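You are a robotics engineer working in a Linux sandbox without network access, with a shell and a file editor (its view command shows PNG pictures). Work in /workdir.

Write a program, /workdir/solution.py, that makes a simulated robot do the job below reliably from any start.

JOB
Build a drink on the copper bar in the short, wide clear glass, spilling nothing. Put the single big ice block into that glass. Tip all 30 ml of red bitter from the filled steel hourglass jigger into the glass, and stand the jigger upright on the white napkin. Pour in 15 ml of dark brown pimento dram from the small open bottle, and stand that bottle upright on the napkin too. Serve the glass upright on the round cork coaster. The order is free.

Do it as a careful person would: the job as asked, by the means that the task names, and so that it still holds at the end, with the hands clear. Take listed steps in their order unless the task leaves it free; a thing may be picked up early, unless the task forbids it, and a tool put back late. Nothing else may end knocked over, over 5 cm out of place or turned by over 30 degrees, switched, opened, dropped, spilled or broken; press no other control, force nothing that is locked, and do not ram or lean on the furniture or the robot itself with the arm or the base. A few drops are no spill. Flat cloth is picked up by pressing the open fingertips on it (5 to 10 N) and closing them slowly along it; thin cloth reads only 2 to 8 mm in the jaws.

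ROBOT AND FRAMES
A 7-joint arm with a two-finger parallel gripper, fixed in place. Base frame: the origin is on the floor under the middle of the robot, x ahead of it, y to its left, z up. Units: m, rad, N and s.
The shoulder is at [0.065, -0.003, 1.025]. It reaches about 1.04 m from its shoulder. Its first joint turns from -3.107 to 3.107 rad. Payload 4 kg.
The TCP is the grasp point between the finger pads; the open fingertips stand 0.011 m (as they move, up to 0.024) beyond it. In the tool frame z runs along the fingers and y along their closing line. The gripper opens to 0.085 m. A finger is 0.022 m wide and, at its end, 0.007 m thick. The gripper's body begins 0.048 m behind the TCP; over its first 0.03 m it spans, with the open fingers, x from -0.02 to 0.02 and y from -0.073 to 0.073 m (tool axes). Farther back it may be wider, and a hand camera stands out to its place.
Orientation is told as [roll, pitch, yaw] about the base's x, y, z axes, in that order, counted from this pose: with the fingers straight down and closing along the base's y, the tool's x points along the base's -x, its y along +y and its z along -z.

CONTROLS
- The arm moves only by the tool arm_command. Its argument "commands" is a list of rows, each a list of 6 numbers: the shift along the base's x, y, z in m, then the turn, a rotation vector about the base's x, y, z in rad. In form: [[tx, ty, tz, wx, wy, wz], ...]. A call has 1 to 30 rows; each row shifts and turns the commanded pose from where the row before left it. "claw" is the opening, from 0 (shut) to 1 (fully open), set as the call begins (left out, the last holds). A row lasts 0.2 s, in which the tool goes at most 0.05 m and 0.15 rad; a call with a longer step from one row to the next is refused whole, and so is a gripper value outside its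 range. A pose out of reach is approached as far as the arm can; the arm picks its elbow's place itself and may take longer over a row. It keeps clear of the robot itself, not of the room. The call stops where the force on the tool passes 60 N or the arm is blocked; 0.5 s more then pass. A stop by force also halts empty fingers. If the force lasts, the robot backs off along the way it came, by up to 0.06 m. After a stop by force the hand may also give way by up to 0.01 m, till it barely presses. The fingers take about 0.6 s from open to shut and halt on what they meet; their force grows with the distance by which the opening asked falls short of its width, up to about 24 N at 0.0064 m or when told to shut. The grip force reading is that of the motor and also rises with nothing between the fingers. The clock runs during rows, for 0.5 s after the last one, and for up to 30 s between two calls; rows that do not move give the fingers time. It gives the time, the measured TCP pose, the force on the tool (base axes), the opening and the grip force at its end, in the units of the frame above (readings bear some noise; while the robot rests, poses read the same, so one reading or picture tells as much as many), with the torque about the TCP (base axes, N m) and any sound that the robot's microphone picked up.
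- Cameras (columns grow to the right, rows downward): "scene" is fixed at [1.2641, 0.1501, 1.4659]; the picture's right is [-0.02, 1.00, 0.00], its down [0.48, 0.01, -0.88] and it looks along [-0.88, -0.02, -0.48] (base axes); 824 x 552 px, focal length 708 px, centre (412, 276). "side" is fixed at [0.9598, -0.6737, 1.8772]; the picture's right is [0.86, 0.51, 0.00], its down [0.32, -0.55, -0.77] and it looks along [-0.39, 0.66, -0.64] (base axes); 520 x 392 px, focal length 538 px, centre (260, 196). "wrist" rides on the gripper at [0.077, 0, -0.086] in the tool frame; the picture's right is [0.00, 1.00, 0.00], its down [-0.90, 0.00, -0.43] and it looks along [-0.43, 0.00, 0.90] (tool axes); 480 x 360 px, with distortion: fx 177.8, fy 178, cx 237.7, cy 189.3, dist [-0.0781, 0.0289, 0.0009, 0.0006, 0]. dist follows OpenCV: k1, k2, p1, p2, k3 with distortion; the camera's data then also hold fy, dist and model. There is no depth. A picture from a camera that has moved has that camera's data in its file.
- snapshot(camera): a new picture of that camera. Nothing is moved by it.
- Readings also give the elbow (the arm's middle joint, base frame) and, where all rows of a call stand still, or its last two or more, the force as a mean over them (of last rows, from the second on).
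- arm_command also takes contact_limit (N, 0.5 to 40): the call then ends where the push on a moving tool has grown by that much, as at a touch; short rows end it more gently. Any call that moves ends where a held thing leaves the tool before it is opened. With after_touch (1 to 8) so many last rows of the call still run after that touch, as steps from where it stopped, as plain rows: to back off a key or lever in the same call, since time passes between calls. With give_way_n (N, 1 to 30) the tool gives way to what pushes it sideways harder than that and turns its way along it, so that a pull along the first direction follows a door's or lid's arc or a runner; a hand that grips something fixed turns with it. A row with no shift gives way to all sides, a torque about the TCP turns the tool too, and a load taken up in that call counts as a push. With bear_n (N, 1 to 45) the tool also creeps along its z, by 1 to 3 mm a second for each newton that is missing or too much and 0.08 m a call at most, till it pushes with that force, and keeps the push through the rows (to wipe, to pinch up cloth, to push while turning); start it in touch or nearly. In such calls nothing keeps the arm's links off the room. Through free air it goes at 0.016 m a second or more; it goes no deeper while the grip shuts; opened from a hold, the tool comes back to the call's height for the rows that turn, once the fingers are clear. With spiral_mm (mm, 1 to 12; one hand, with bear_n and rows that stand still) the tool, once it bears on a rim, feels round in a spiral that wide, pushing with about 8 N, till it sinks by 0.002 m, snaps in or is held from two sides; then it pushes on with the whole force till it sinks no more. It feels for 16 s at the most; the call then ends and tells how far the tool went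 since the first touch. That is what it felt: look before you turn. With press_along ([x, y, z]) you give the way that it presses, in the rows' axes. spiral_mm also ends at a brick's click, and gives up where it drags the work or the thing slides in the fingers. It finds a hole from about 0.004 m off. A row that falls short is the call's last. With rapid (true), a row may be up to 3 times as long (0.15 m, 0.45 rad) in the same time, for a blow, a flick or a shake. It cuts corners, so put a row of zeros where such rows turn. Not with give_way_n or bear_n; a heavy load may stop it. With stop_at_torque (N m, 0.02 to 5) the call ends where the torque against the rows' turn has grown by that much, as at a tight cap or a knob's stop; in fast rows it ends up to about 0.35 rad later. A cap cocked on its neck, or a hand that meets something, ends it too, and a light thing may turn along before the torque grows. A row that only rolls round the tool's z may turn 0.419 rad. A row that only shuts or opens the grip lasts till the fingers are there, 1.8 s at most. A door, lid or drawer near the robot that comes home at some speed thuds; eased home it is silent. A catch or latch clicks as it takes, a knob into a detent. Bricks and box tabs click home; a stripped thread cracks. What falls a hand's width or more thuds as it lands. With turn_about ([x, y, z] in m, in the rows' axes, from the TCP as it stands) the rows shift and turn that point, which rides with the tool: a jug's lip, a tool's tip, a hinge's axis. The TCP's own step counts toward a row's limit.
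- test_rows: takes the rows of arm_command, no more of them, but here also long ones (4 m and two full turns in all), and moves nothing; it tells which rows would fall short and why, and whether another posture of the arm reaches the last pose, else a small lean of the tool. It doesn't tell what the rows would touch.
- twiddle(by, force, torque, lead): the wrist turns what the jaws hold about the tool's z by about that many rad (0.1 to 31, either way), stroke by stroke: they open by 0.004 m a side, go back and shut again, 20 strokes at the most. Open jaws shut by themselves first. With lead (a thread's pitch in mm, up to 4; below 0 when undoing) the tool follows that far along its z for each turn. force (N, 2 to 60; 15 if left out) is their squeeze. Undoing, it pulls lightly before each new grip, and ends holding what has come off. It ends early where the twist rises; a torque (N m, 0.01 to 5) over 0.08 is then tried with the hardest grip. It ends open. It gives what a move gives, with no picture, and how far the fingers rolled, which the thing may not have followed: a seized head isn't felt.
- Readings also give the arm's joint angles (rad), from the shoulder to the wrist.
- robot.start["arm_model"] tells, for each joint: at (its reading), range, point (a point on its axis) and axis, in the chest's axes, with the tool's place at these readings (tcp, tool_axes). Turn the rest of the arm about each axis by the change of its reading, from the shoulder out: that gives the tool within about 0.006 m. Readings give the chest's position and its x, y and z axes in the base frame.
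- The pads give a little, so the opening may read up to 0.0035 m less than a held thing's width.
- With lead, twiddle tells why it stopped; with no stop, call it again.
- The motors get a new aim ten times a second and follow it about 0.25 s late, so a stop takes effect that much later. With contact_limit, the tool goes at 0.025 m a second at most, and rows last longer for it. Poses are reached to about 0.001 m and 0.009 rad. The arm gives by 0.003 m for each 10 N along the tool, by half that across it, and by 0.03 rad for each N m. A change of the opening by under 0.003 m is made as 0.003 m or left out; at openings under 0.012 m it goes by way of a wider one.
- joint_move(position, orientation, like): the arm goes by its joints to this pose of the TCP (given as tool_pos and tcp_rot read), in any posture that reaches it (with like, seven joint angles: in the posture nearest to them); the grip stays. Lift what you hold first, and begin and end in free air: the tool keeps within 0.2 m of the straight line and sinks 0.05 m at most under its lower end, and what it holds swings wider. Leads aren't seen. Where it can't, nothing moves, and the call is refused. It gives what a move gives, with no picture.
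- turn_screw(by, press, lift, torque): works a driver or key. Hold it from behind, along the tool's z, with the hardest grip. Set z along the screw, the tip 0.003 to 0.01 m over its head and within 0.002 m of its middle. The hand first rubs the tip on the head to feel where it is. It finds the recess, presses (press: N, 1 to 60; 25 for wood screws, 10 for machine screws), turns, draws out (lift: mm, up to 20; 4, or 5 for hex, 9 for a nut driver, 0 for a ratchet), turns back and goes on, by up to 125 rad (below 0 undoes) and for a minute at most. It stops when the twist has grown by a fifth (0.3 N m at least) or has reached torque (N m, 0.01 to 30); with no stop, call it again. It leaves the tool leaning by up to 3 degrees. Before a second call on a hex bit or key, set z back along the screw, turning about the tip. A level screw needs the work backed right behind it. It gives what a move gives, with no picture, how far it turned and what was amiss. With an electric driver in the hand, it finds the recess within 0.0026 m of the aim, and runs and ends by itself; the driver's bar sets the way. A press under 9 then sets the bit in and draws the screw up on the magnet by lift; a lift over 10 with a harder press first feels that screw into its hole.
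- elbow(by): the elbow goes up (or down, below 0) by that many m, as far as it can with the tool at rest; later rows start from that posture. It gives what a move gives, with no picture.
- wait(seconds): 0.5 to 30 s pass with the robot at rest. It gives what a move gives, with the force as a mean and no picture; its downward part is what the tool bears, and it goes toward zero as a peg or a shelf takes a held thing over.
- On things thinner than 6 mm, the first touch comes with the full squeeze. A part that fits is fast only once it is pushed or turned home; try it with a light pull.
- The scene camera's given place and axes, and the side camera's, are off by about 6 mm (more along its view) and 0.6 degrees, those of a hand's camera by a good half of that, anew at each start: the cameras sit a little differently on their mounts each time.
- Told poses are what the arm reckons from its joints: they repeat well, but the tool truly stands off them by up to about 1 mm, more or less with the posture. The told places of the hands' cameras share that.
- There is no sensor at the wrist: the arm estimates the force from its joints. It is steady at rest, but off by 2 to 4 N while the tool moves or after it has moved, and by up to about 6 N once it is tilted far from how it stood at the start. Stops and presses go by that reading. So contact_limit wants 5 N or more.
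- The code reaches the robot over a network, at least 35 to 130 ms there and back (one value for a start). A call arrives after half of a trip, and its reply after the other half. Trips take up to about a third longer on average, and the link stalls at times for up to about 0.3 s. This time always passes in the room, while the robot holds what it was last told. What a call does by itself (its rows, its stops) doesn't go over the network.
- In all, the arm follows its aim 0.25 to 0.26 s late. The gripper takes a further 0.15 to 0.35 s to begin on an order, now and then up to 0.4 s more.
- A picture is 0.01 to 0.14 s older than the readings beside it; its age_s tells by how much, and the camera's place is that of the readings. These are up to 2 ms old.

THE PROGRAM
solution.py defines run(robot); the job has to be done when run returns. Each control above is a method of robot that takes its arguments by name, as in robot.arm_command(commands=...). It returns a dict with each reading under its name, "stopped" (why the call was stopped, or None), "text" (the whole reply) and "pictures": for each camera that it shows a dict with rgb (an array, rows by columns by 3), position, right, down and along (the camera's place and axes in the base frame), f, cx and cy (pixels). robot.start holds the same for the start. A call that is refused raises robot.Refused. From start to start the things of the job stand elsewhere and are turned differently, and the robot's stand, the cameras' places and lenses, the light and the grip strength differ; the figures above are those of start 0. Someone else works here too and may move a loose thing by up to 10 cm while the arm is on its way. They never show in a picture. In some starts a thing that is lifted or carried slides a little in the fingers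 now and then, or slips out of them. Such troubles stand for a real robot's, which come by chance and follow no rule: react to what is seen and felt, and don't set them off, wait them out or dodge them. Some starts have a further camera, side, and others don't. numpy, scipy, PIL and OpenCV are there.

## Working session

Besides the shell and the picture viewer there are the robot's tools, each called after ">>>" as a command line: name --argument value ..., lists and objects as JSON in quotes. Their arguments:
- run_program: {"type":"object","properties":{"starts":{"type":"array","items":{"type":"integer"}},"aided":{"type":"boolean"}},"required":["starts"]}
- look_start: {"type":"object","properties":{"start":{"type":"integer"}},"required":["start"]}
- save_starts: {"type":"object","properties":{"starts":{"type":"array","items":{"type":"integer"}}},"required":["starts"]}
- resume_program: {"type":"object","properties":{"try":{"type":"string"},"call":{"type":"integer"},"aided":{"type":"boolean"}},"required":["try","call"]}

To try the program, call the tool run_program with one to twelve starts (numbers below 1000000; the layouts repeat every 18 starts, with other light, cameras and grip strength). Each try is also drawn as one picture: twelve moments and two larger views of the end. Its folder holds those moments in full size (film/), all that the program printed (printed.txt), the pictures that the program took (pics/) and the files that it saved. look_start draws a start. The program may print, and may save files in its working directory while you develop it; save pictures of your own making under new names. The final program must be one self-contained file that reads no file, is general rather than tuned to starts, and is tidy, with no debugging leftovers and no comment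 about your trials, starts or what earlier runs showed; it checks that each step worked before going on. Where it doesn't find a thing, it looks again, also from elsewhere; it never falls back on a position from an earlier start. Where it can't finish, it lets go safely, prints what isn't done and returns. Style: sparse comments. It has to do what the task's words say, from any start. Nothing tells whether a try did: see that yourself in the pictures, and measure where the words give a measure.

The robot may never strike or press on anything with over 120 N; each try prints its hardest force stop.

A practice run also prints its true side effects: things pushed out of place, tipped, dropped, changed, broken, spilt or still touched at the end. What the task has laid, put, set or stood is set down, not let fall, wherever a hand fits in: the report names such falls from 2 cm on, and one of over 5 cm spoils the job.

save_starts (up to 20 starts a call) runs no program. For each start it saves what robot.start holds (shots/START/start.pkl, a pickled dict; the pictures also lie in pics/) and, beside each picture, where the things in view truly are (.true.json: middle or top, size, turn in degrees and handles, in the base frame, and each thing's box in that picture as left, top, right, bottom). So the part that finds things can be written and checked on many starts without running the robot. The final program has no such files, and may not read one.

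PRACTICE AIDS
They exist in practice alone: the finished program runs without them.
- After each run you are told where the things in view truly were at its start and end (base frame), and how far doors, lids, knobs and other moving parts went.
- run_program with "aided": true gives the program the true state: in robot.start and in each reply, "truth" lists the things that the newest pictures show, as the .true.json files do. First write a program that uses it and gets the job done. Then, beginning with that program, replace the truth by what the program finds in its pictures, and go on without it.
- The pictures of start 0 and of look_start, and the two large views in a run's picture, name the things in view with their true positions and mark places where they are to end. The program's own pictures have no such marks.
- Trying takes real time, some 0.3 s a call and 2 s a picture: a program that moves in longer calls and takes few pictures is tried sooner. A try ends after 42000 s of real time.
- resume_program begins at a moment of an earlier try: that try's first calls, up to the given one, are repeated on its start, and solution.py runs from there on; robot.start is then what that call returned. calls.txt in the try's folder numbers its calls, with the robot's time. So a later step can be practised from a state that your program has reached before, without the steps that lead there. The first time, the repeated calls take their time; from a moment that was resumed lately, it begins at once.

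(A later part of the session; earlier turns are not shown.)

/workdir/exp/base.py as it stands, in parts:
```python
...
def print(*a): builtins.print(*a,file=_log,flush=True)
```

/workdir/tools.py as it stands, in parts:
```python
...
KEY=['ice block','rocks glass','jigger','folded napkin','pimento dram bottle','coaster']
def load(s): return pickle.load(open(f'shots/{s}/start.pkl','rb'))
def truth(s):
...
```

View /workdir/v/m1.png

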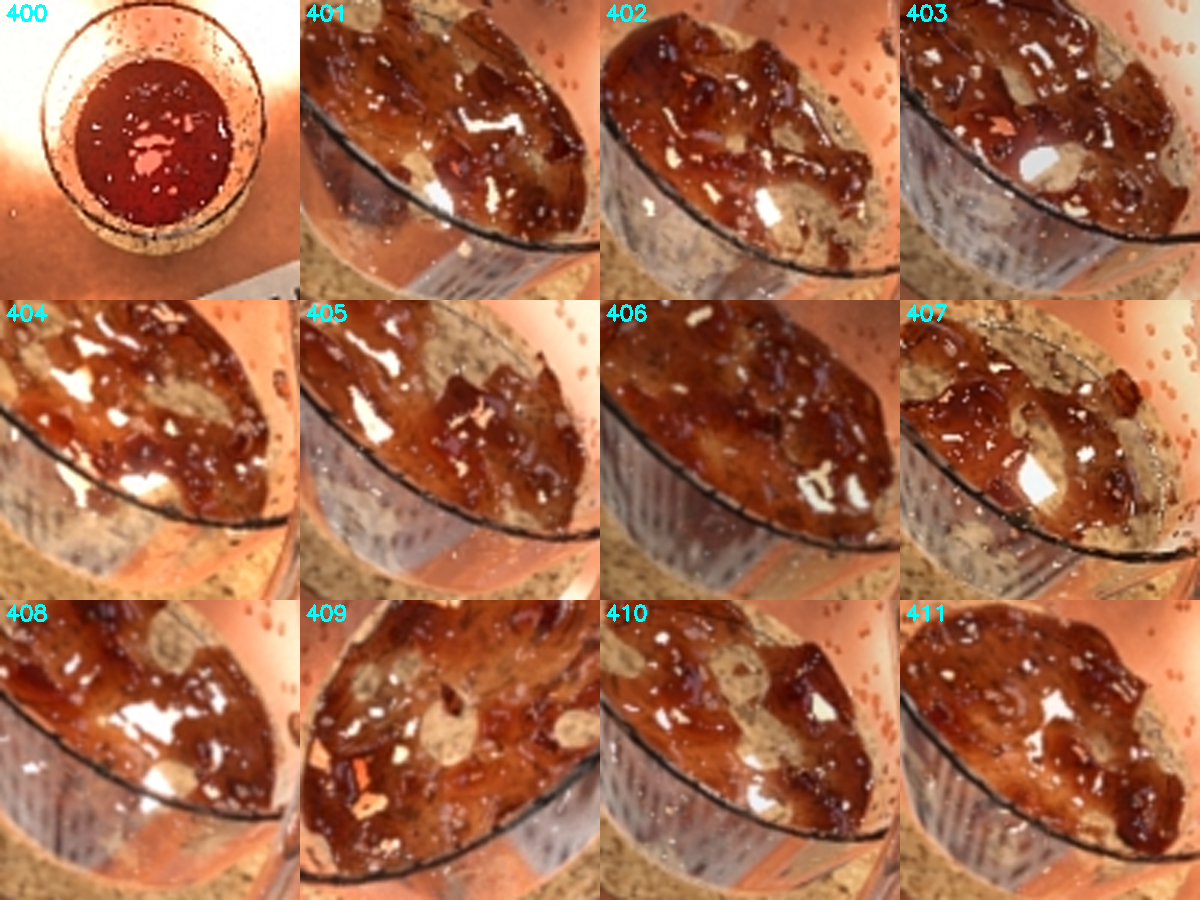

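```bash
cd /workdir && cat src/b_kin.py; ls shots | tr '\n' ' '; for s in 404 406 407 409; do echo == $s; awk '{printf "%s:%s:%s ", $1,$2,substr($4,1,1)}' runs/028_start$s/calls.txt | fold -w 220 | sed -n '8,24p'; done
```

```text
# ---------------------------------------------------------------- poses and kinematics

def turn(vector):
    return Rotation.from_rotvec(vector).as_matrix()


def pose(position, axes=np.eye(3)):
    T = np.eye(4)
    T[:3, :3], T[:3, 3] = axes, position
    return T


def heading(az):
    return np.array([np.cos(az), np.sin(az), 0.0])


def aim(az, pitch):
    """Tool axes with the fingers pitched up from straight down towards az, the camera on top."""
    return turn(az * UP) @ turn([0, -pitch, 0]) @ np.diag([1.0, -1.0, -1.0])


def shifted(T, shift):
    return pose(T[:3, 3] + shift, T[:3, :3])


def place(T, points):
    return points @ np.swapaxes(T[..., :3, :3], -1, -2) + T[..., None, :3, 3]


def difference(A, B):
    """Shift and rotation vector that lead from poses A to poses B."""
    R = B[..., :3, :3] @ np.swapaxes(A[..., :3, :3], -1, -2)
    spin = Rotation.from_matrix(R.reshape(-1, 3, 3)).as_rotvec().reshape(R.shape[:-1])
    return np.concatenate([B[..., :3, 3] - A[..., :3, 3], spin], -1)


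def resample(keys, step, swing, ease=0, parts=1):
    """Poses along the polyline of key poses, at most step and swing apart, eased in and out."""
    keys = np.asarray(keys)
    d = difference(keys[:-1], keys[1:])
    cost = np.maximum(np.maximum(norm(d[:, :3], axis=1) / step, norm(d[:, 3:], axis=1) / swing), 1e-6)
    marks = np.r_[0, np.cumsum(cost)]
    n = int(marks[-1] + ease) + parts
    k = np.arange(n) + 0.5
    speed = np.minimum(1, np.minimum(k, n - k) / max(ease, 1e-6))
    at = np.cumsum(speed) / speed.sum() * marks[-1]
    i = np.clip(np.searchsorted(marks, at) - 1, 0, len(d) - 1)
    part = d[i] * ((at - marks[i]) / cost[i])[:, None]
    out = keys[i].copy()
    out[:, :3, 3] += part[:, :3]
    out[:, :3, :3] = turn(part[:, 3:]) @ out[:, :3, :3]
    return out


class Chain:
    """The arm's kinematics, for many postures at once."""

    def __init__(self, start):
        model, chest = start["arm_model"], np.array(start["chest position"])
        self.zero, self.limits = np.array(model["at"]), np.array(model["range"])
        self.points = np.array(model["point"]) + chest
        self.axes = np.array(model["axis"]) / norm(model["axis"], axis=1)[:, None]
        self.tool = pose(model["tcp"] + chest, Rotation.from_matrix(np.array(model["tool_axes"]).T).as_matrix())
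        self.wrist = place(np.linalg.inv(self.tool), self.points[5:6])[0]
        self.skew = np.cross(np.eye(3), self.axes[:, None, :])

    def forward(self, q):
        """Tool poses, and a point and the axis of each joint."""
        n = len(q)
        R, t = np.broadcast_to(np.eye(3), (n, 3, 3)), np.zeros((n, 3))
        points, axes = np.empty((n, 7, 3)), np.empty((n, 7, 3))
        for i, K in enumerate(self.skew):
            points[:, i], axes[:, i] = R @ self.points[i] + t, R @ self.axes[i]
            a = (q[:, i] - self.zero[i])[:, None, None]
            R = R @ (np.eye(3) + np.sin(a) * K + (1 - np.cos(a)) * (K @ K))
            t = points[:, i] - R @ self.points[i]
        T = np.zeros((n, 4, 4))
        T[:, :3, :3], T[:, :3, 3], T[:, 3, 3] = R, t, 1
        return T @ self.tool, points, axes

    def approach(self, q, goals, steps):
        """Least joint motion towards the goals, as the arm itself chooses it; also what is left over."""
        for _ in range(steps):
            T, points, axes = self.forward(q)
            miss = difference(T, goals)
            J = np.concatenate([np.cross(axes, T[:, None, :3, 3] - points), axes], -1)
            dq = (J @ np.linalg.solve(np.swapaxes(J, 1, 2) @ J + 1e-5 * np.eye(6), miss[..., None]))[..., 0]
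            q = q + dq / np.maximum(1, np.abs(dq).max(1, keepdims=True) / 0.5)
        return q, np.abs(miss).max(1)

    def slack(self, q):
        return np.minimum(q - self.limits[:, 0], self.limits[:, 1] - q).min(-1)

    def follow(self, q, paths):
        """Joint paths along tool paths, and how well each keeps off limits and singularities (rad)."""
        n = max(len(p) for p in paths)
        goals = np.array([np.concatenate([p, np.repeat(p[-1:], n - len(p), 0)]) for p in paths])
        Q, good = [], np.full(len(q), np.inf)
        for k in range(n):
            new, miss = self.approach(q, goals[:, k], 4)
            jump = np.abs(new - q).max(1)
            good = np.minimum(good, np.where(miss < 2e-3, np.minimum(self.slack(new), 0.55 - jump), -1))
            q = new
            Q.append(q)
        return np.stack(Q, 1), good

    def postures(self, goals):
        """Elbow-up postures for each goal pose, as (index of the goal, joint angles)."""
        seeds = np.array([[j1, 0.3, j3, 1.6, 0, j6, 0] for j6 in (1.0, -1.0)
                          for j1, j3 in ((0, 0), (0.5, 0.6), (-0.5, -0.6), (0.8, 0), (-0.8, 0))])
        index = np.repeat(np.arange(len(goals)), len(seeds))
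        goals = np.asarray(goals)[index]
        q = np.tile(seeds, (len(index) // len(seeds), 1))
        wrist = place(goals, self.wrist[None])[:, 0]
        q[:, 0] += np.arctan2(wrist[:, 1], np.maximum(wrist[:, 0] - self.points[0, 0], 0.1))
        q, miss = self.approach(q, goals, 25)
        q = (q + np.pi) % (2 * np.pi) - np.pi
        ok = (miss < 1e-3) & (self.slack(q) > 0.04) & (self.forward(q)[1][:, 3, 2] > self.points[1, 2] + 0.2)
        return index[ok], q[ok]


0 1 10 11 12 13 14 15 16 17 2 3 4 5 6 7 8 9 == 404
229.4:a 146:229.5:s 147:230.9:a 148:230.9:s 149:232.1:a 150:232.2:s 151:232.3:s 152:234.1:a 153:234.1:s 154:236.4:a 155:236.5:s 156:238.1:a 157:238.1:s 158:238.9:a 159:239.0:s 160:239.8:a 161:239.8:s 162:240.7:a 163:240.
8:s 164:241.6:a 165:241.6:s 166:242.4:a 167:242.5:s 168:243.2:a 169:243.3:s 170:244.1:a 171:244.2:s 172:244.9:a 173:245.0:s 174:245.8:a 175:246.1:s 176:246.8:a 177:246.9:s 178:247.7:a 179:247.7:s 180:248.5:a 181:248.6:s 
182:249.3:a 183:249.4:s 184:250.9:a 185:251.0:s 186:252.5:a 187:252.6:s 188:253.3:a 189:253.4:s 190:254.2:a 191:254.2:s 192:255.0:a 193:255.1:s 194:255.8:a 195:255.9:s 196:256.7:a 197:256.7:s 198:257.5:a 199:257.6:s 200:
258.3:a 201:258.4:s 202:259.2:a 203:259.2:s 204:260.0:a 205:260.1:s 206:260.9:a 207:260.9:s 208:261.7:a 209:261.8:s 210:262.5:a 211:262.6:s 212:263.4:a 213:263.4:s 214:264.2:a 215:264.3:s 216:265.1:a 217:265.1:s 218:265.
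9:a 219:266.0:s 220:266.8:a 221:266.8:s 222:267.6:a 223:267.7:s 224:268.4:a 225:268.5:s 226:269.3:a 227:269.3:s 228:270.1:a 229:270.2:s 230:272.1:a 231:272.9:a 232:273.0:s 233:273.8:a 234:273.8:s 235:274.6:a 236:274.7:s 
237:276.8:a 238:281.4:a 239:282.8:a 240:283.6:a 241:283.6:s 242:284.4:a 243:284.4:s 244:285.2:a 245:285.3:s 246:286.1:a 247:286.1:s 248:286.9:a 249:287.0:s 250:287.7:a 251:287.8:s 252:288.6:a 253:288.6:s 254:289.4:a 255:
289.5:s 256:290.2:a 257:290.3:s 258:293.4:a 259:295.7:a 260:295.8:s 261:297.3:a 262:297.4:s 263:299.7:a 264:299.8:s 265:301.2:a 266:301.2:s 267:302.6:a 268:302.7:s 269:305.1:a 270:305.1:s 271:306.7:a 272:306.8:s 273:308.
2:a 274:308.2:s 275:309.6:a 276:309.7:s 277:311.2:a 278:311.3:s 279:312.7:a 280:312.8:s 281:314.2:a 282:314.2:s 283:315.4:a 284:315.5:s 285:315.6:s 286:317.2:a 287:317.4:s 288:318.8:a 289:318.8:s 290:320.2:a 291:320.3:s 
292:321.7:a 293:321.8:s 294:323.1:a 295:323.2:s 296:324.4:a 297:324.4:s 298:324.5:s 299:325.7:a 300:328.7:a 301:329.9:a 302:332.2:a 303:334.5:a 304:336.3:a 305:336.4:s 306:352.8:j 307:353.6:a 308:358.7:j 309:359.5:a 310:
361.2:a 311:361.3:s 312:363.1:a 313:363.1:s 314:364.8:a 315:364.8:s 316:366.0:a 317:368.9:a 318:370.9:a 319:375.7:a 320:375.8:s 321:377.4:a 322:377.4:s 323:380.2:a 324:380.3:s 325:385.1:a 326:386.9:a 327:391.6:a 328:391.
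7:s 329:391.8:s 330:393.0:a 331:398.5:a 332:398.6:s 333:400.8:a 334:400.9:s 335:402.1:a 336:405.3:a 337:406.9:a 338:408.8:a 339:411.0:a 340:411.1:s 341:424.9:j 342:425.6:a 343:427.2:a 344:427.3:s 345:428.9:a 346:429.0:s 
347:430.6:a 348:430.7:s 349:431.9:a 350:434.8:a 351:436.9:a 352:439.9:a 353:439.9:s 354:441.9:a 355:442.0:s 356:443.6:a 357:443.7:s 358:444.9:a 359:450.4:a 360:452.0:a 361:454.0:a 362:455.9:a 363:456.0:s 364:461.4:j 365:
462.1:a 366:462.2:s 367:463.9:j 368:464.7:a 369:464.8:s 370:466.3:j 371:467.1:a 372:467.1:s 373:468.4:j 374:469.2:a 375:469.2:s 376:470.6:j 377:471.4:a 378:471.4:s 379:474.8:j 380:475.5:a 381:475.6:s 382:477.1:j 383:477.
9:a 384:477.9:s 385:480.0:j 386:480.8:a 387:480.8:s 388:482.2:j 389:483.0:a 390:483.1:s 391:484.5:j 392:485.3:a 393:485.4:s 394:487.7:j 395:488.5:a 396:488.6:s 397:490.4:j 398:491.1:a 399:491.2:s 400:492.8:j 401:493.5:a 
402:493.6:s 403:494.8:j 404:495.5:a 405:495.6:s 406:496.9:j 407:497.7:a 408:497.7:s == 406
45:229.5:a 146:229.6:s 147:231.0:a 148:231.1:s 149:232.5:a 150:232.6:s 151:233.8:a 152:233.9:s 153:233.9:s 154:235.8:a 155:235.8:s 156:238.8:a 157:238.9:s 158:240.4:a 159:240.5:s 160:242.1:a 161:242.1:s 162:242.9:a 163:2
43.0:s 164:243.8:a 165:243.8:s 166:244.6:a 167:244.7:s 168:245.5:a 169:245.6:s 170:246.3:a 171:246.4:s 172:247.2:a 173:247.3:s 174:248.1:a 175:248.2:s 176:248.9:a 177:249.0:s 178:249.8:a 179:249.9:s 180:250.7:a 181:250.7
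:s 182:251.5:a 183:251.6:s 184:252.5:a 185:252.6:s 186:253.3:a 187:253.4:s 188:254.2:a 189:254.2:s 190:255.0:a 191:255.1:s 192:255.9:a 193:255.9:s 194:256.7:a 195:256.8:s 196:257.7:a 197:257.8:s 198:258.6:a 199:258.6:s 2
00:259.4:a 201:259.5:s 202:260.3:a 203:260.4:s 204:261.1:a 205:261.2:s 206:262.0:a 207:262.1:s 208:262.9:a 209:262.9:s 210:263.7:a 211:263.8:s 212:264.6:a 213:264.6:s 214:265.4:a 215:265.5:s 216:266.3:a 217:266.3:s 218:2
68.2:a 219:269.0:a 220:269.1:s 221:269.9:a 222:269.9:s 223:270.7:a 224:270.8:s 225:273.2:a 226:277.6:a 227:279.1:a 228:279.9:a 229:279.9:s 230:280.7:a 231:280.8:s 232:281.6:a 233:281.7:s 234:284.8:a 235:286.9:a 236:286.9
:s 237:288.3:a 238:288.4:s 239:290.5:a 240:290.6:s 241:292.8:a 242:292.8:s 243:295.0:a 244:295.1:s 245:296.5:a 246:296.5:s 247:297.9:a 248:298.0:s 249:299.4:a 250:299.5:s 251:300.9:a 252:300.9:s 253:302.3:a 254:302.4:s 2
55:303.8:a 256:303.9:s 257:305.2:a 258:305.3:s 259:305.4:s 260:306.8:a 261:306.9:s 262:308.3:a 263:308.4:s 264:309.9:a 265:310.0:s 266:311.4:a 267:311.4:s 268:312.9:a 269:312.9:s 270:314.1:a 271:314.2:s 272:314.3:s 273:3
15.5:a 274:318.7:a 275:320.2:a 276:322.6:a 277:324.5:a 278:324.6:s 279:338.3:j 280:339.1:a 281:344.5:j 282:345.3:a 283:346.9:a 284:347.0:s 285:348.6:a 286:348.7:s 287:350.3:a 288:350.4:s 289:351.7:a 290:354.7:a 291:356.8
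:a 292:361.1:a 293:361.1:s 294:362.7:a 295:362.8:s 296:365.6:a 297:365.7:s 298:370.3:a 299:372.1:a 300:376.9:a 301:377.0:s 302:377.1:s 303:378.3:a 304:381.2:a 305:381.3:s 306:384.5:a 307:384.6:s 308:385.8:a 309:388.9:a 3
10:390.7:a 311:392.6:a 312:395.4:a 313:395.4:s 314:402.3:j 315:403.1:a 316:404.6:a 317:404.7:s 318:406.5:a 319:406.6:s 320:408.2:a 321:408.3:s 322:409.5:a 323:412.4:a 324:414.0:a 325:417.4:a 326:417.5:s 327:419.6:a 328:4
19.8:s 329:421.4:a 330:421.4:s 331:422.6:a 332:428.4:a 333:429.8:a 334:431.7:a 335:433.7:a 336:433.8:s 337:439.1:j 338:439.9:a 339:440.0:s 340:442.5:j 341:443.2:a 342:443.3:s 343:445.4:j 344:446.2:a 345:446.3:s 346:447.8
:j 347:448.6:a 348:448.6:s 349:450.1:j 350:450.9:a 351:451.0:s 352:454.8:j 353:455.6:a 354:455.7:s 355:457.3:j 356:458.0:a 357:458.1:s 358:459.8:j 359:460.6:a 360:460.7:s 361:461.9:j 362:462.7:a 363:462.8:s 364:464.1:j 3
65:464.9:a 366:465.0:s 367:467.2:j 368:468.0:a 369:468.1:s 370:469.7:j 371:470.5:a 372:470.6:s 373:473.0:j 374:473.7:a 375:473.8:s 376:475.8:j 377:476.6:a 378:476.7:s 379:478.0:j 380:478.8:a 381:478.9:s == 407
42.3:s 145:243.7:a 146:243.9:s 147:245.3:a 148:245.5:s 149:246.9:a 150:247.1:s 151:248.3:a 152:248.4:s 153:248.6:s 154:250.5:a 155:250.6:s 156:252.9:a 157:253.1:s 158:254.7:a 159:254.8:s 160:255.7:a 161:255.8:s 162:256.7
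:a 163:256.8:s 164:257.7:a 165:257.9:s 166:258.7:a 167:258.9:s 168:259.8:a 169:259.9:s 170:260.7:a 171:260.9:s 172:261.7:a 173:261.9:s 174:262.7:a 175:262.8:s 176:263.8:a 177:263.9:s 178:264.8:a 179:264.9:s 180:265.7:a 1
81:265.9:s 182:266.7:a 183:266.9:s 184:267.7:a 185:267.9:s 186:268.7:a 187:268.8:s 188:269.7:a 189:269.8:s 190:270.7:a 191:270.8:s 192:271.6:a 193:271.8:s 194:272.6:a 195:272.8:s 196:273.7:a 197:273.8:s 198:274.7:a 199:2
74.8:s 200:275.7:a 201:275.8:s 202:276.6:a 203:276.8:s 204:277.6:a 205:277.8:s 206:278.6:a 207:278.7:s 208:279.6:a 209:279.7:s 210:280.6:a 211:280.7:s 212:281.6:a 213:281.7:s 214:282.6:a 215:282.7:s 216:283.5:a 217:283.7
:s 218:284.5:a 219:284.7:s 220:285.5:a 221:285.6:s 222:286.5:a 223:286.6:s 224:287.5:a 225:287.6:s 226:288.4:a 227:288.6:s 228:290.6:a 229:291.5:a 230:291.6:s 231:292.5:a 232:292.6:s 233:293.5:a 234:293.6:s 235:296.0:a 2
36:300.7:a 237:302.3:a 238:303.1:a 239:303.3:s 240:304.1:a 241:304.3:s 242:305.1:a 243:305.3:s 244:307.7:a 245:312.4:a 246:314.0:a 247:314.8:a 248:315.0:s 249:315.8:a 250:316.0:s 251:316.8:a 252:316.9:s 253:319.8:a 254:3
24.2:a 255:325.8:a 256:326.7:a 257:326.8:s 258:327.7:a 259:327.8:s 260:328.7:a 261:328.8:s 262:329.7:a 263:329.8:s 264:330.7:a 265:330.8:s 266:331.7:a 267:331.8:s 268:332.6:a 269:332.8:s 270:333.6:a 271:333.7:s 272:334.6
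:a 273:334.7:s 274:337.2:a 275:339.3:a 276:339.4:s 277:340.7:a 278:340.9:s 279:342.1:a 280:342.2:s 281:343.7:a 282:343.9:s 283:345.3:a 284:345.4:s 285:346.9:a 286:347.1:s 287:348.5:a 288:348.6:s 289:350.3:a 290:350.4:s 2
91:351.9:a 292:352.0:s 293:353.6:a 294:353.8:s 295:355.2:a 296:355.4:s 297:356.9:a 298:357.0:s 299:358.3:a 300:358.4:s 301:358.6:s 302:360.1:a 303:360.2:s 304:361.7:a 305:361.9:s 306:363.3:a 307:363.4:s 308:364.9:a 309:3
65.0:s 310:366.6:a 311:366.8:s 312:368.0:a 313:368.2:s 314:368.4:s 315:369.6:a 316:372.7:a 317:374.3:a 318:376.8:a 319:378.6:a 320:378.8:s 321:392.9:j 322:393.7:a 323:400.5:j 324:401.3:a 325:403.0:a 326:403.1:s 327:404.8
:a 328:405.0:s 329:406.6:a 330:406.8:s 331:408.0:a 332:411.0:a 333:413.2:a 334:415.7:a 335:415.9:s 336:417.4:a 337:417.5:s 338:420.4:a 339:420.6:s 340:425.4:a 341:427.3:a 342:432.1:a 343:432.2:s 344:432.4:s 345:433.7:a 3
46:437.4:a 347:437.6:s 348:439.2:a 349:439.4:s 350:440.6:a 351:443.7:a 352:445.5:a 353:447.6:a 354:449.6:a 355:449.8:s 356:458.0:j 357:458.8:a 358:460.4:a 359:460.6:s 360:462.1:a 361:462.2:s 362:463.9:a 363:464.1:s 364:4
65.3:a 365:468.3:a 366:470.5:a 367:472.8:a 368:472.9:s 369:475.0:a 370:475.1:s 371:476.8:a 372:477.0:s 373:478.2:a 374:483.9:a 375:485.7:a 376:487.8:a 377:489.8:a 378:489.9:s 379:495.6:j 380:496.4:a 381:496.5:s 382:498.3
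:j 383:499.1:a 384:499.3:s 385:500.8:j 386:501.6:a 387:501.7:s 388:503.1:j 389:503.9:a 390:504.1:s 391:505.7:j 392:506.6:a 393:506.7:s 394:509.9:j 395:510.8:a 396:510.9:s 397:512.5:j 398:513.3:a 399:513.4:s 400:515.1:j 4
01:515.9:a 402:516.0:s 403:517.5:j 404:518.3:a 405:518.4:s 406:520.0:j 407:520.8:a 408:521.0:s 409:523.2:j 410:524.0:a 411:524.2:s 412:526.2:j 413:527.0:a 414:527.2:s 415:528.9:j 416:529.7:a 417:529.9:s 418:531.3:j 419:5
32.1:a 420:532.3:s 421:534.0:j 422:534.8:a 423:534.9:s == 409
.5:a 146:239.6:s 147:240.9:a 148:241.0:s 149:242.3:a 150:242.4:s 151:243.8:a 152:243.8:s 153:245.2:a 154:245.2:s 155:246.6:a 156:246.6:s 157:248.0:a 158:248.0:s 159:249.4:a 160:249.5:s 161:251.2:a 162:251.3:s 163:253.0:a
 164:253.0:s 165:254.6:a 166:254.6:s 167:256.2:a 168:256.2:s 169:257.6:a 170:257.7:s 171:259.0:a 172:259.1:s 173:260.2:a 174:260.3:s 175:261.5:a 176:261.5:s 177:262.7:a 178:262.7:s 179:262.8:s 180:264.6:a 181:264.6:s 182
:266.8:a 183:266.8:s 184:268.4:a 185:268.4:s 186:269.2:a 187:269.3:s 188:270.0:a 189:270.1:s 190:270.8:a 191:270.9:s 192:271.6:a 193:271.6:s 194:272.4:a 195:272.4:s 196:273.2:a 197:273.2:s 198:274.0:a 199:274.0:s 200:274
.8:a 201:275.0:s 202:275.7:a 203:275.8:s 204:276.5:a 205:276.6:s 206:277.3:a 207:277.4:s 208:278.1:a 209:278.2:s 210:278.9:a 211:278.9:s 212:279.7:a 213:279.7:s 214:280.5:a 215:280.5:s 216:281.3:a 217:281.3:s 218:282.1:a
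 219:282.1:s 220:282.9:a 221:282.9:s 222:283.7:a 223:283.7:s 224:284.5:a 225:284.5:s 226:285.3:a 227:285.3:s 228:286.1:a 229:286.1:s 230:286.9:a 231:286.9:s 232:287.7:a 233:287.7:s 234:288.5:a 235:288.5:s 236:289.3:a 237
:289.3:s 238:290.1:a 239:290.1:s 240:290.9:a 241:290.9:s 242:291.6:a 243:291.7:s 244:292.4:a 245:292.5:s 246:294.2:a 247:295.0:a 248:295.0:s 249:295.8:a 250:295.8:s 251:296.6:a 252:296.6:s 253:299.0:a 254:303.5:a 255:305
.1:a 256:305.8:a 257:305.8:s 258:306.6:a 259:306.6:s 260:307.4:a 261:307.5:s 262:309.9:a 263:311.8:a 264:311.8:s 265:313.2:a 266:313.2:s 267:314.8:a 268:314.8:s 269:316.4:a 270:316.4:s 271:318.0:a 272:318.1:s 273:319.6:a
 274:319.7:s 275:321.2:a 276:321.3:s 277:323.0:a 278:323.0:s 279:324.6:a 280:324.6:s 281:326.2:a 282:326.2:s 283:328.0:a 284:328.0:s 285:329.8:a 286:329.8:s 287:331.0:a 288:331.0:s 289:331.1:s 290:332.2:a 291:335.2:a 292
:337.2:a 293:339.7:a 294:341.6:a 295:341.7:s 296:364.0:j 297:364.7:a 298:370.7:j 299:371.4:a 300:372.9:a 301:373.0:s 302:374.6:a 303:374.6:s 304:376.2:a 305:376.3:s 306:377.4:a 307:380.3:a 308:382.3:a 309:386.2:a 310:390
.0:a 311:390.0:s 312:391.4:a 313:391.5:s 314:394.2:a 315:394.4:s 316:399.1:a 317:400.9:a 318:405.6:a 319:405.7:s 320:405.8:s 321:406.9:a 322:412.7:a 323:412.8:s 324:414.6:a 325:414.6:s 326:415.8:a 327:418.6:a 328:420.5:a
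 329:422.5:a 330:424.6:a 331:424.6:s 332:437.4:j 333:438.1:a 334:439.7:a 335:439.7:s 336:441.1:a 337:441.2:s 338:442.8:a 339:442.8:s 340:444.0:a 341:446.9:a 342:449.3:a 343:452.1:a 344:452.1:s 345:454.1:a 346:454.1:s 347
:455.7:a 348:455.8:s 349:456.9:a 350:462.5:a 351:463.8:a 352:465.8:a 353:467.9:a 354:467.9:s 355:473.3:j 356:474.0:a 357:474.1:s 358:475.7:j 359:476.5:a 360:476.5:s 361:477.8:j 362:478.6:a 363:478.6:s 364:479.9:j 365:480
.7:a 366:480.7:s 367:482.1:j 368:482.9:a 369:482.9:s 370:486.4:j 371:487.1:a 372:487.2:s 373:489.4:j 374:490.9:a 375:491.0:s 376:493.2:j 377:493.9:a 378:494.0:s 379:495.5:j 380:496.3:a 381:496.4:s 382:497.9:j 383:498.7:a
 384:498.7:s 385:500.9:j 386:501.7:a 387:501.7:s 388:503.4:j 389:504.1:a 390:504.1:s 391:506.0:j 392:506.8:a 393:506.8:s 394:508.2:j 395:508.9:a 396:508.9:s 397:510.3:j 398:511.0:a 399:511.0:s 
```

>>> save_starts --starts '[404,406,407,409]'

```text
shots/404: start.pkl, pics/000_scene.true.json, pics/000_wrist.true.json, pics/000_side.true.json
shots/406: start.pkl, pics/000_scene.true.json, pics/000_wrist.true.json, pics/000_side.true.json
shots/407: start.pkl, pics/000_scene.true.json, pics/000_wrist.true.json, pics/000_side.true.json
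shots/409: start.pkl, pics/000_scene.true.json, pics/000_wrist.true.json, pics/000_side.true.json
```

```bash
cd /workdir && cat src/d_plan.py; python - <<'E'
import json
for t in json.load(open('shots/406/pics/000_scene.true.json')) if isinstance(json.load(open('shots/406/pics/000_scene.true.json')),list) else json.load(open('shots/406/pics/000_scene.true.json')).items(): print(str(t)[:200])
E
```

```text
# ---------------------------------------------------------------- planning

OPEN = 0.085
CARRY = 0.042
CLEAR = 0.225
COLUMN = [0.06, 0.0, 0.06, 1.1]

# A leg's keys are tool poses. The hand has to keep off its posts, the load (spheres) off load_posts.
Leg = namedtuple("Leg", "keys opening posts load load_posts curve", defaults=(None, None, None))
Route = namedtuple("Route", "cost hold legs first last")


def outward(point):
    return np.arctan2(point[1] - COLUMN[1], point[0] - COLUMN[0])


@functools.lru_cache(None)
def hand_spheres(opening):
    """The gripper, its cameras and the wrist in the tool frame, as rows of x, y, z and radius."""
    y, ahead = opening / 2, 0.013 * (1 - (opening / OPEN) ** 2)
    side = np.array([(x, y + 0.004, z + ahead, 0.007) for x in (-0.005, 0.005) for z in (0.005, -0.008, -0.021)] + [
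        (0, y + 0.008, ahead - 0.04, 0.016), (0, 0.035 + 0.48 * y, -0.065, 0.018), (0, 0.033 + 0.45 * y, -0.09, 0.018),
        (0, 0.014, -0.07, 0.022), (-0.043, 0.008, -0.095, 0.018), (-0.043, 0.008, -0.112, 0.018),
        (0.065, 0.028, -0.155, 0.02)])
    middle = [(0.082, 0, -0.097, 0.019), (0.06, 0, -0.11, 0.018), (0.065, 0, -0.155, 0.02), (0, 0, -0.11, 0.038)]
    wrist = [(0, 0, z, 0.046) for z in (-0.16, -0.2, -0.24, -0.28, -0.32)]
    return np.concatenate([side, side * [1, -1, 1, 1], middle, wrist])


def load_spheres(thing, hold, sag=0.025):
    """A held thing in the tool frame, with room below it in case it slides."""
    profile, around = thing.girth, np.exp(2j * np.pi * np.arange(8) / 8)
    rows = [(c.real, c.imag, z, 0.007) for z in (0.007 - sag, 0.007, thing.height - 0.007)
            for c in around * (np.interp(z, *profile.T) - 0.006)]
    heights = np.arange(profile[0, 1], thing.height - profile[-1, 1], 0.025)
    rows = np.array(rows + [(0, 0, z, np.interp(z, *profile.T)) for z in heights])
    return np.c_[place(np.linalg.inv(hold), rows[:, :3]), rows[:, 3]]


def gaps(centres, radii, posts):
    """Distance from sets of spheres to each upright cylinder, given as a row of x, y, radius and top."""
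    centres, posts = centres.astype(np.float32)[..., None], posts.astype(np.float32)
    side = np.sqrt((centres[..., 0, :] - posts[:, 0]) ** 2 + (centres[..., 1, :] - posts[:, 1]) ** 2) - posts[:, 2]
    over = centres[..., 2, :] - posts[:, 3]
    apart = np.sqrt(np.maximum(side, 0) ** 2 + np.maximum(over, 0) ** 2) + np.minimum(np.maximum(side, over), 0)
    return (apart - np.float32(radii).reshape(-1, 1)).min(-2)


def hand_gap(path, opening, posts):
    hand = hand_spheres(round(opening, 3))
    centres = place(path, hand[:, :3])
    return min(gaps(centres, hand[:, 3], posts).min(), 2 * ((centres[..., 2] - hand[:, 3]).min() - BAR))


def risk(clearance):
    return np.where(clearance > 0.001, np.exp(-np.maximum(clearance, 0) / 0.01), np.inf)


def leg_risk(legs):
    total = 0
    for leg in legs:
        path = np.concatenate([leg.keys[:1], resample(leg.keys, 0.015, 0.1)])
        clearance = hand_gap(path, leg.opening, leg.posts)
        if leg.load is not None and clearance > 0:
            apart = gaps(place(path, leg.load[:, :3]), leg.load[:, 3], leg.load_posts)
            touching = 0 if leg.curve else np.maximum(0, 0.006 - apart[0])
            clearance = min(clearance, (apart + touching).min())
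        total += float(risk(clearance))
        if np.isinf(total):
            break
    return total


def safest(options, count):
    """The best few of (cost, legs), with their risk added to the cost."""
    best = []
    for cost, legs in sorted(options, key=first):
        if np.isinf(cost) or len(best) == count and cost >= best[-1][0]:
            break
        best = sorted(best + [(cost + leg_risk(legs), legs)], key=first)[:count]
    return [option for option in best if np.isfinite(option[0])]


def cheapest_way(toll, start, end):
    """The cells of the cheapest way through a grid of tolls."""
    total = np.full(toll.shape, 1e9)
    for _ in range(sum(toll.shape) + 10):
        total[end] = 0
        total = np.minimum(total, ndimage.minimum_filter(total, 3, mode="nearest") + toll)
    cells, moves = [np.array(start)], lattice(*[(0, 1, -1)] * toll.ndim)
    while total[tuple(cells[-1])] > 0:
        around = np.clip(cells[-1] + moves, 0, np.array(toll.shape) - 1)
        cells.append(around[total[tuple(around.T)].argmin()])
    return np.array(cells)


def clutter_posts(rims):
    """Cylinders round what the rims belong to; a small rim high over a faint wide one is a bottle's cap."""
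    score, _, _, radius, height = rims.T
    bodies = rims[(score < 0.42) & (radius > 0.027) & (radius < 0.047) & (height > 0.06) & (height < 0.2)]
    posts = []
    for score, x, y, radius, height in rims:
        body = bodies[norm(bodies[:, 1:3] - [x, y], axis=1) < 0.009, 0].max(initial=0)
        if 0.035 < height < 0.22 and score > (0.2 if radius < 0.051 else 0.3):
            posts.append([x, y, max(radius + 0.002, 0.03 * (height > 0.15)), BAR + height + 0.005])
        elif height >= 0.22 and 0.013 < radius < 0.017 and score + 0.25 * body > 0.18:
            posts.append([x, y, 0.044, BAR + height + 0.02])
    return np.array(posts).reshape(-1, 4)


def backed_off(T, grip):
    return shifted(T, grip.rise * UP - grip.reach * T[:3, 2])


def ways_up(T, opening):
    """Key poses that lift the empty hand clear of everything on the bar, with their costs."""
    hand, out, ways = hand_spheres(round(opening, 3)), outward(T[:2, 3]), []
    for cost, lean, pull in ((0, 0, 0), (0.03, 22, 0), (0.05, 0, 0.08), (0.06, 22, 0.08)):
        top = pose(T[:3, 3] - pull * heading(out), turn(rad(lean) * heading(out - np.pi / 2)) @ T[:3, :3])
        rise = max(0.02, BAR + CLEAR - (place(top, hand[:, :3])[:, 2] - hand[:, 3]).min())
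        ways.append((cost, [T, shifted(T, 0.02 * UP), shifted(top, rise * UP)]))
    return ways


def pouring(thing, glass, az, roll, hold, tilt):
    """Tool pose with the thing tilted by degrees towards az, rolled about its axis, and its lip nearing the glass."""
    (height, lip), tilt = thing.profile[-1], rad(tilt)
    upto = min(tilt, np.pi / 2)
    back = thing.spout.back + max(0, thing.spout.stay - height * np.sin(upto) - lip * np.cos(upto))
    z = np.linspace(0, height, 60)
    r = np.interp(z, *thing.profile.T) - lip
    ahead = (z - height) * np.sin(tilt) + r * np.cos(tilt) - back
    above = (z - height) * np.cos(tilt) - r * np.sin(tilt)
    over_rim = glass.at[2, 3] + glass.height + 0.007 - above - 3 * np.maximum(0, -glass.radius - 0.007 - ahead)
    level = max(over_rim.max(), BAR + CARRY - above.min())
    axes = turn(az * UP) @ turn([0, tilt, 0])
    return pose(np.r_[glass.xy, level] - heading(az) * back - axes @ [lip, 0, height], axes @ turn(roll * UP)) @ hold


def edge_first(half, depth):
    """Poses of a block about the mouth of a glass that it only just fits.

    Tilted, it dips one edge well inside the rim and leans that on the wall, so that the other edge is sure to pass."""
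    steps = ((0, 0.036, 0), (-0.004, 0.01, 14), (-0.004, -0.005, 14), (0.003, -0.005, 14), (0, -0.014, 14), (0, -0.022, 0), (0, -depth, 0))
    return np.array([pose([-half - outwards, 0, z], turn([0, -rad(tilt), 0])) @ pose([half, 0, 0]) for outwards, z, tilt in steps])


class Planner:
    """Chooses among ways of moving by their clearance and by the arm's freedom along them."""

    def __init__(self, chain, things):
        self.chain, self.things = chain, things
        self.clutter, self.shunned = np.zeros((0, 4)), np.zeros((0, 7))

    def posts(self, *spare):
        standing = [thing for thing in self.things if thing not in spare and thing.at is not None]
        return np.concatenate([self.clutter, [COLUMN]] + [thing.posts(thing.at) for thing in standing])

    def shun(self, q):
        """Makes routes dearer that come near a posture which the arm could not take or leave."""
        self.shunned = np.vstack([self.shunned, q])

    def forearm_gap(self, Q):
        points = self.chain.forward(Q.reshape(-1, 7))[1]
        centres = np.stack([points[:, 5] + part * (points[:, 3] - points[:, 5]) for part in (0.17, 0.34)], 1)
        return gaps(centres, 0.05, self.posts()).reshape(Q.shape[:-2] + (-1,)).min(-1)

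    def joint_gap(self, a, b, opening):
        Q = np.linspace(a, b, 25)
        return min(hand_gap(self.chain.forward(Q)[0], opening, self.posts()), self.forearm_gap(Q))

    def followed(self, trials):
        """Of routes with further legs, those that the arm can follow, the best first."""
        if not trials:
            return []
        paths = [resample([key for leg in legs for key in leg.keys], 0.04, 0.15) for _, legs in trials]
        Q, freedom = self.chain.follow(np.array([route.last for route, _ in trials]), paths)
        extra = np.where(freedom > 0.03, 0.6 * np.exp(-np.abs(freedom) / 0.07), np.inf) + risk(self.forearm_gap(Q))
        extra += 1.5 * (np.abs(Q[:, :, None] - self.shunned).max(-1) < 0.3).any(1).sum(1)
        return sorted([route._replace(cost=route.cost + more, legs=route.legs + legs, last=q[-1])
                       for (route, legs), more, q in zip(trials, extra, Q) if np.isfinite(more)], key=first)

    def begun(self, errands, hold):
        """Routes through the errands, given as (cost, legs), from each posture that serves."""
        if not errands:
            return []
        index, postures = self.chain.postures([legs[0].keys[0] for _, legs in errands])
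        return self.followed([(Route(errands[i][0], hold, [], q, q), errands[i][1]) for i, q in zip(index, postures)])

    def carry(self, thing, hold, start, goal):
        """A leg and its cost that take a held thing between two tool poses: low, and round things if it can."""
        def raised(T):
            return shifted(T, max(0, BAR + CARRY - (T @ np.linalg.inv(hold))[2, 3]) * UP)

        load, posts = load_spheres(thing, hold), self.posts(thing)
        near = gaps(place(start, load[:, :3]), load[:, 3], posts)
        away = np.r_[start[:2, 3] - posts[near.argmin(), :2], 0]
        loose = shifted(start, 0.008 * UP + away / (norm(away) + 1e-6) * np.clip(0.012 - near.min(), 0, 0.012))
        line = np.concatenate([[raised(loose)], resample([raised(loose), raised(goal)], 0.02, 0.1, parts=3)])
        aside = np.cross(UP, goal[:3, 3] - start[:3, 3] + 1e-6)
        bulge, rise = np.meshgrid(0.032 * np.sinh(span(2.6, 0.2)), np.arange(0, 0.19, 0.025), indexing="ij")
        shifts = bulge[..., None] * aside / norm(aside) + rise[..., None] * UP
        spheres = np.concatenate([hand_spheres(thing.grip.width), load])
        close = posts[norm(posts[:, None, :2] - line[:, :2, 3], axis=-1).min(1) < 0.45]
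        clearance = gaps(place(line, spheres[:, :3])[:, None, None] + shifts[:, :, None], spheres[:, 3], close).min(-1)
        stretch = norm(place(line, self.chain.wrist[None])[:, None] + shifts - self.chain.points[1], axis=-1)
        toll = (0.02 + 0.5 * np.exp(-np.maximum(clearance, -0.03) / 0.012) + 2 * rise + 0.05 * np.abs(bulge)
                + 30 * np.maximum(0, np.maximum(0.265 - stretch, stretch - 0.715)))
        middle, step, ways = len(bulge) // 2, difference(line[0], line[1]), []
        for rising in (0.1, 0.35):
            cells = cheapest_way(toll + rising * (rise > 0), (0, middle, 0), (len(line) - 1, middle, 0))
            along = ndimage.gaussian_filter1d(cells[:, 0] * 1.0, 0.8, mode="nearest")
            smooth = ndimage.gaussian_filter1d(shifts[cells[:, 1], cells[:, 2]], 0.8, axis=0, mode="nearest")
            keys = [pose(line[0, :3, 3] + i * step[:3] + shift, turn(i * step[3:]) @ line[0, :3, :3]) for i, shift in zip(along, smooth)]
            leg = Leg([start, loose, line[0], *keys[1:-1], line[-1], goal], thing.grip.width, posts, load, posts)
            top = smooth[:, 2].max()
            ways.append((leg_risk([leg]) + 5 * top + 0.25 * (top > 0.005) + 0.008 * len(cells), leg))
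            if top < 0.03:
                break
        return min(ways, key=first)

    def onward(self, thing, routes, stages):
        """The best of the routes after all stages; a stage lists errands for a hold, and the thing is carried to them."""
        known, best = {}, []
        for breadth in (8, 24):
            reached = varied(routes, 2 * breadth)
            for stage in stages:
                trials = []
                for route in reached:
                    tool, key = route.legs[-1].keys[-1], (stage, route.hold.tobytes())
                    if key not in known:
                        known[key] = varied(self.begun(stage(route.hold), route.hold), 999, 1)
                    ways = [difference(tool, errand.legs[0].keys[0]) for errand in known[key]]
                    costs = [errand.cost + 0.05 * norm(way[3:]) + 0.1 * norm(way[:3]) for errand, way in zip(known[key], ways)]
                    for i in np.argsort(costs)[:breadth]:
                        legs = known[key][i].legs
                        trip = (tool.tobytes(), legs[0].keys[0].tobytes())
                        if trip not in known:
                            known[trip] = self.carry(thing, route.hold, tool, legs[0].keys[0])
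                        cost, carry = known[trip]
                        trials += [(route._replace(cost=route.cost + costs[i] + cost), [carry] + legs)] * int(np.isfinite(cost))
                reached = varied(self.followed(trials), 2 * breadth)
            best = sorted(best + reached[:1], key=first)
            if best and best[0].cost < 2.8:
                break
        return best[0] if best else None

    def pick_up(self, thing, stages):
        """A route from high up: a leg down to the thing, one that puts the fingers round it, and the stages."""
        grip, routes, posts, others = thing.grip, [], self.posts(), self.posts(thing)
        for cost, hold in thing.holds():
            errands = []
            for yaw in thing.yaws(thing.at, 48):
                grasp = nudged(thing.at, [0, 0, yaw])[0] @ hold
                before = backed_off(grasp, grip)
                errands += safest([(cost + more, [Leg(keys[::-1], grip.opening, posts), Leg([before, grasp], grip.opening, others)])
                                   for more, keys in ways_up(before, grip.opening)], 4)
            routes += [route._replace(cost=route.cost + 0.3 * (route.first[5] < 0)) for route in self.begun(errands, hold)]
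        return self.onward(thing, sorted(routes, key=first), stages)

    def standing(self, thing, spots):
        """A stage that stands the thing on one of the spots, given as (cost, foot), and lifts the hand off."""
        def errands(hold):
            grip, others, found = thing.grip, self.posts(thing), []
            for cost, foot in spots:
                for yaw in thing.yaws(pose(foot), 12):
                    goal = pose(foot, turn(yaw * UP)) @ hold
                    back = backed_off(goal, grip)
                    down = Leg([shifted(goal, (CARRY - 0.006) * UP), goal], grip.release, others, load_spheres(thing, hold), others)
                    posts = np.concatenate([others, thing.posts(pose(foot))])
                    cost_down = cost + leg_risk([down, Leg([goal, back], grip.release, others)])
                    ups = [(cost_down + more, [Leg(keys, grip.release, posts)]) for more, keys in ways_up(back, grip.release)]
                    found += [(total, [down] + up) for total, up in safest(ups, 2)]
            return found

        return errands

    def tipping(self, thing, glass):
        """A stage that tilts the thing over the glass and back."""
        def errands(hold):
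            posts, far, load, found = self.posts(thing), self.posts(thing, glass), load_spheres(thing, hold), []
            for cost, roll in thing.spout.rolls:
                for hand in outward(glass.xy) + rad(span(120, 7.5)):
                    curve = functools.partial(pouring, thing, glass, hand - rad(roll), rad(roll))
                    keys = [curve(hold, tilt) for tilt in np.linspace(thing.spout.least, thing.spout.most, 8)]
                    leg = Leg(keys, thing.grip.width, posts, load, far, curve)
                    found += [(total, [leg._replace(keys=keys + keys[-2::-1])]) for total, _ in safest([(cost, [leg])], 1)]
            return found

        return errands

    def sinking(self, thing, glass):
        """A stage that lifts the thing beside the glass, best with the camera over it, and sinks it up to the fingers."""
        def errands(hold):
            grip, posts, far, found = thing.grip, self.posts(thing), self.posts(thing, glass), []
            for yaw in outward(glass.xy) + rad(span(165, 30)):
                mouth = pose(glass.at[:3, 3] + glass.height * UP, turn(yaw * UP))
                over, *inside = mouth @ edge_first(thing.radius, grip.height - 0.02) @ hold
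                out = backed_off(inside[-1], grip)
                up = safest([(more, [Leg(keys, grip.release, posts)]) for more, keys in ways_up(out, grip.release)[::3]], 2)
                for side in rad(span(120, 60)):
                    beside = shifted(over, -0.09 * heading(yaw + side))
                    low = pose(np.r_[beside[:2, 3], BAR + CARRY + grip.height], inside[-1][:3, :3])
                    legs = [Leg([low, pose(beside[:3, 3], low[:3, :3]), over], grip.width, posts, load_spheres(thing, hold), posts),
                            Leg([over, *inside], grip.release, far)]
                    cost = leg_risk(legs) + 0.2 * abs(side)
                    found += [(cost + more, legs + leg) for more, leg in up if np.isfinite(cost)]
            return found

        return errands


def varied(routes, count, each=2):
    """The first routes, with only a few for any one pair of poses at which their last legs begin and end."""
    seen, kept = Counter(), []
    for route in routes:
        key = route.legs[-1].keys[0].tobytes() + route.legs[-1].keys[-1].tobytes() + route.legs[0].keys[-1].tobytes()
        seen[key] += 1
        if seen[key] <= each and len(kept) < count:
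            kept.append(route)
    return kept


('time_s', 0.0)
('things', [{'name': 'ice block', 'centre': [0.593, 0.138, 0.976], 'size': [0.046, 0.046, 0.062], 'yaw': -57.0, 'tilt': 0, 'foot_top_z': [0.945, 1.007], 'box': [464, 338, 509, 404]}, {'name': 'rocks g
```

```bash
cd /workdir && python - <<'E'
import pickle,json,numpy as np
ms={}
for s in (404,406,407,409):
    d=pickle.load(open(f'shots/{s}/start.pkl','rb'))
    ms[s]={'arm_model':json.loads(json.dumps(d['arm_model'],default=lambda a:a.tolist())),'chest position':list(d['chest position'])}
    print(s,d['chest position'])
open('exp/models.py','w').write('MODELS = '+repr(ms)+'\n')
for t in json.load(open('shots/406/pics/000_scene.true.json'))['things']: print({k:t[k] for k in t if k!='box'})
E
sed -n 1,80p src/c_see.py
```

```text
404 [0.0, -0.0, 1.0247]
406 [-0.0001, -0.0001, 1.0246]
407 [-0.0, -0.0001, 1.0248]
409 [-0.0, 0.0, 1.0249]
{'name': 'ice block', 'centre': [0.593, 0.138, 0.976], 'size': [0.046, 0.046, 0.062], 'yaw': -57.0, 'tilt': 0, 'foot_top_z': [0.945, 1.007]}
{'name': 'rocks glass', 'top': [0.461, 0.178, 0.957], 'size': [0.052, 0.052], 'yaw': -75.0}
{'name': 'jigger', 'centre': [0.467, 0.301, 1.006], 'size': [0.041, 0.04, 0.123], 'yaw': -167.0, 'tilt': 0, 'foot_top_z': [0.945, 1.068]}
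{'name': 'rocks glass', 'centre': [0.461, 0.178, 0.986], 'size': [0.077, 0.075, 0.083], 'yaw': -75.0, 'tilt': 0, 'foot_top_z': [0.945, 1.028]}
{'name': 'folded napkin', 'centre': [0.673, 0.355, 0.948], 'size': [0.2, 0.2, 0.006], 'yaw': 138.0, 'tilt': 0, 'foot_top_z': [0.945, 0.952]}
{'name': 'pimento dram bottle', 'centre': [0.549, -0.136, 1.04], 'size': [0.082, 0.082, 0.19], 'yaw': -88.0, 'tilt': 0, 'foot_top_z': [0.945, 1.135]}
{'name': 'coaster', 'centre': [0.558, 0.009, 0.948], 'size': [0.1, 0.1, 0.006], 'yaw': -26.0, 'tilt': 0, 'foot_top_z': [0.945, 0.951]}
{'name': 'tall jigger', 'centre': [0.392, -0.302, 1.013], 'size': [0.043, 0.042, 0.136], 'yaw': 90.0, 'tilt': 0, 'foot_top_z': [0.945, 1.081]}
{'name': 'torch igniter', 'centre': [0.365, -0.388, 1.104], 'handles': [[0.365, -0.388, 1.109]], 'moves': 'slides', 'axis': [0.0, 0.0, -1.0], 'now': -0.0, 'shut_open': [0.0, 0.004]}
{'name': 'torch gas knob', 'centre': [0.365, -0.373, 1.076], 'handles': [[0.365, -0.371, 1.076]], 'moves': 'turns', 'axis': [0.0, 1.0, 0.0], 'pivot': [0.365, -0.382, 1.076], 'now': 0.0, 'shut_open': [0.0, 90.0]}
{'name': 'mixing tin', 'centre': [0.428, 0.047, 1.009], 'size': [0.082, 0.08, 0.128], 'yaw': 90.0, 'tilt': 0, 'foot_top_z': [0.945, 1.073]}
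{'name': 'wide jigger', 'centre': [0.406, -0.36, 1.005], 'size': [0.055, 0.054, 0.12], 'yaw': 90.0, 'tilt': 0, 'foot_top_z': [0.945, 1.065]}
{'name': 'bar torch', 'centre': [0.365, -0.44, 1.025], 'size': [0.112, 0.064, 0.16], 'yaw': 90.0, 'tilt': 0, 'foot_top_z': [0.945, 1.105]}
{'name': 'red bitter bottle cap', 'centre': [0.54, -0.45, 1.235], 'size': [0.032, 0.032, 0.019], 'yaw': 102.0, 'tilt': 0, 'foot_top_z': [1.226, 1.245]}
{'name': 'ice cube', 'centre': [0.659, -0.186, 0.962], 'size': [0.027, 0.027, 0.027], 'yaw': 158.0, 'tilt': 0, 'foot_top_z': [0.949, 0.976]}
{'name': 'red bitter bottle', 'centre': [0.54, -0.45, 1.093], 'size': [0.078, 0.078, 0.296], 'yaw': 102.0, 'tilt': 0, 'foot_top_z': [0.945, 1.241]}
# ---------------------------------------------------------------- pictures

BAR = 0.945
GLASS_FLOOR = 0.012
CELL = 0.0025


def sample(image, uv):
    flat = np.clip(uv, -99, 9999).astype(np.float32).reshape(-1, uv.shape[-2], 2)
    parts = [cv2.remap(image, flat[i:i + 30000], None, cv2.INTER_LINEAR) for i in range(0, len(flat), 30000)]
    return np.concatenate(parts).reshape(uv.shape[:-1] + image.shape[2:])


def lattice(*axes):
    return np.stack(np.meshgrid(*axes, indexing="ij"), -1).reshape(-1, len(axes))


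def span(reach, step):
    return step * np.arange(-round(reach / step), round(reach / step) + 1)


def mounted(change):
    return pose(change[:3], turn(change[3:6]))


class Lens:
    """The wrist camera: its optics and its place on the tool."""

    def __init__(self, picture, tool):
        self.K = np.array([[picture["f"], 0, picture["cx"] - 0.5],
                           [0, picture.get("fy", picture["f"]), picture["cy"] - 0.5], [0, 0, 1]])
        self.dist = np.array(picture.get("dist", np.zeros(5)), float)
        axes = np.array([picture["right"], picture["down"], picture["along"]]).T
        self.mount = np.linalg.inv(tool) @ pose(picture["position"], Rotation.from_matrix(axes).as_matrix())
        rows, columns = picture["rgb"].shape[:2]
        pixels = lattice(np.arange(rows), np.arange(columns))[:, None, ::-1].astype(np.float32)
        flat = cv2.undistortPointsIter(pixels, self.K, self.dist, None, None, (3, 30, 1e-6))
        self.rays = np.dstack([flat.reshape(rows, columns, 2), np.ones((rows, columns))])

    def pixels(self, points):
        x, y = np.moveaxis(points[..., :2] / np.maximum(points[..., 2:], 1e-3), -1, 0)
        k1, k2, p1, p2, k3 = self.dist
        r = x * x + y * y
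        gain = 1 + r * (k1 + r * (k2 + r * k3))
        bent = [x * gain + 2 * p1 * x * y + p2 * (r + 2 * x * x), y * gain + p1 * (r + 2 * y * y) + 2 * p2 * x * y]
        return np.stack(bent, -1) * np.diag(self.K)[:2] + self.K[:2, 2]

    @functools.lru_cache(8)
    def past_hand(self, opening):
        """Mask of the pixels that the gripper leaves free."""
        rays, eye = self.rays @ self.mount[:3, :3].T, self.mount[:3, 3]
        free = np.ones(rays.shape[:2], bool)
        for x in np.linspace(-0.014, 0.016, 7):
            hit = eye + rays * (x - eye[0]) / np.minimum(rays[..., :1], -1e-6)
            out, z = np.abs(hit[..., 1]) - opening / 2, hit[..., 2]
            finger = (out > np.minimum(0, z + 0.022) - 0.004) & (out < 0.014 - np.minimum(0, z + 0.012))
            free &= ~(finger & (z < 0.016 + 0.15 * (0.085 - opening)) | (z < -0.045))
        free[:3] = False
        return ndimage.binary_erosion(free, iterations=2)


class View:
    """A wrist picture, with the direction of its edges and of its thin dark lines as doubled angles."""

    def __init__(self, lens, rgb, tool, opening):
        self.lens, self.rgb, self.tool = lens, rgb, tool
        self.free = lens.past_hand(round(opening, 3)).astype(np.float32)
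        self.fields = {}

    @property
    def camera(self):
        return self.tool @ self.lens.mount

    def project(self, points):
        camera = self.camera
        return self.lens.pixels((points - camera[:3, 3]) @ camera[:3, :3])

    def hide(self, thing, at):
        """Leaves out the pixels that a thing covers."""
        around = np.exp(2j * np.pi * np.arange(24) / 24)
```

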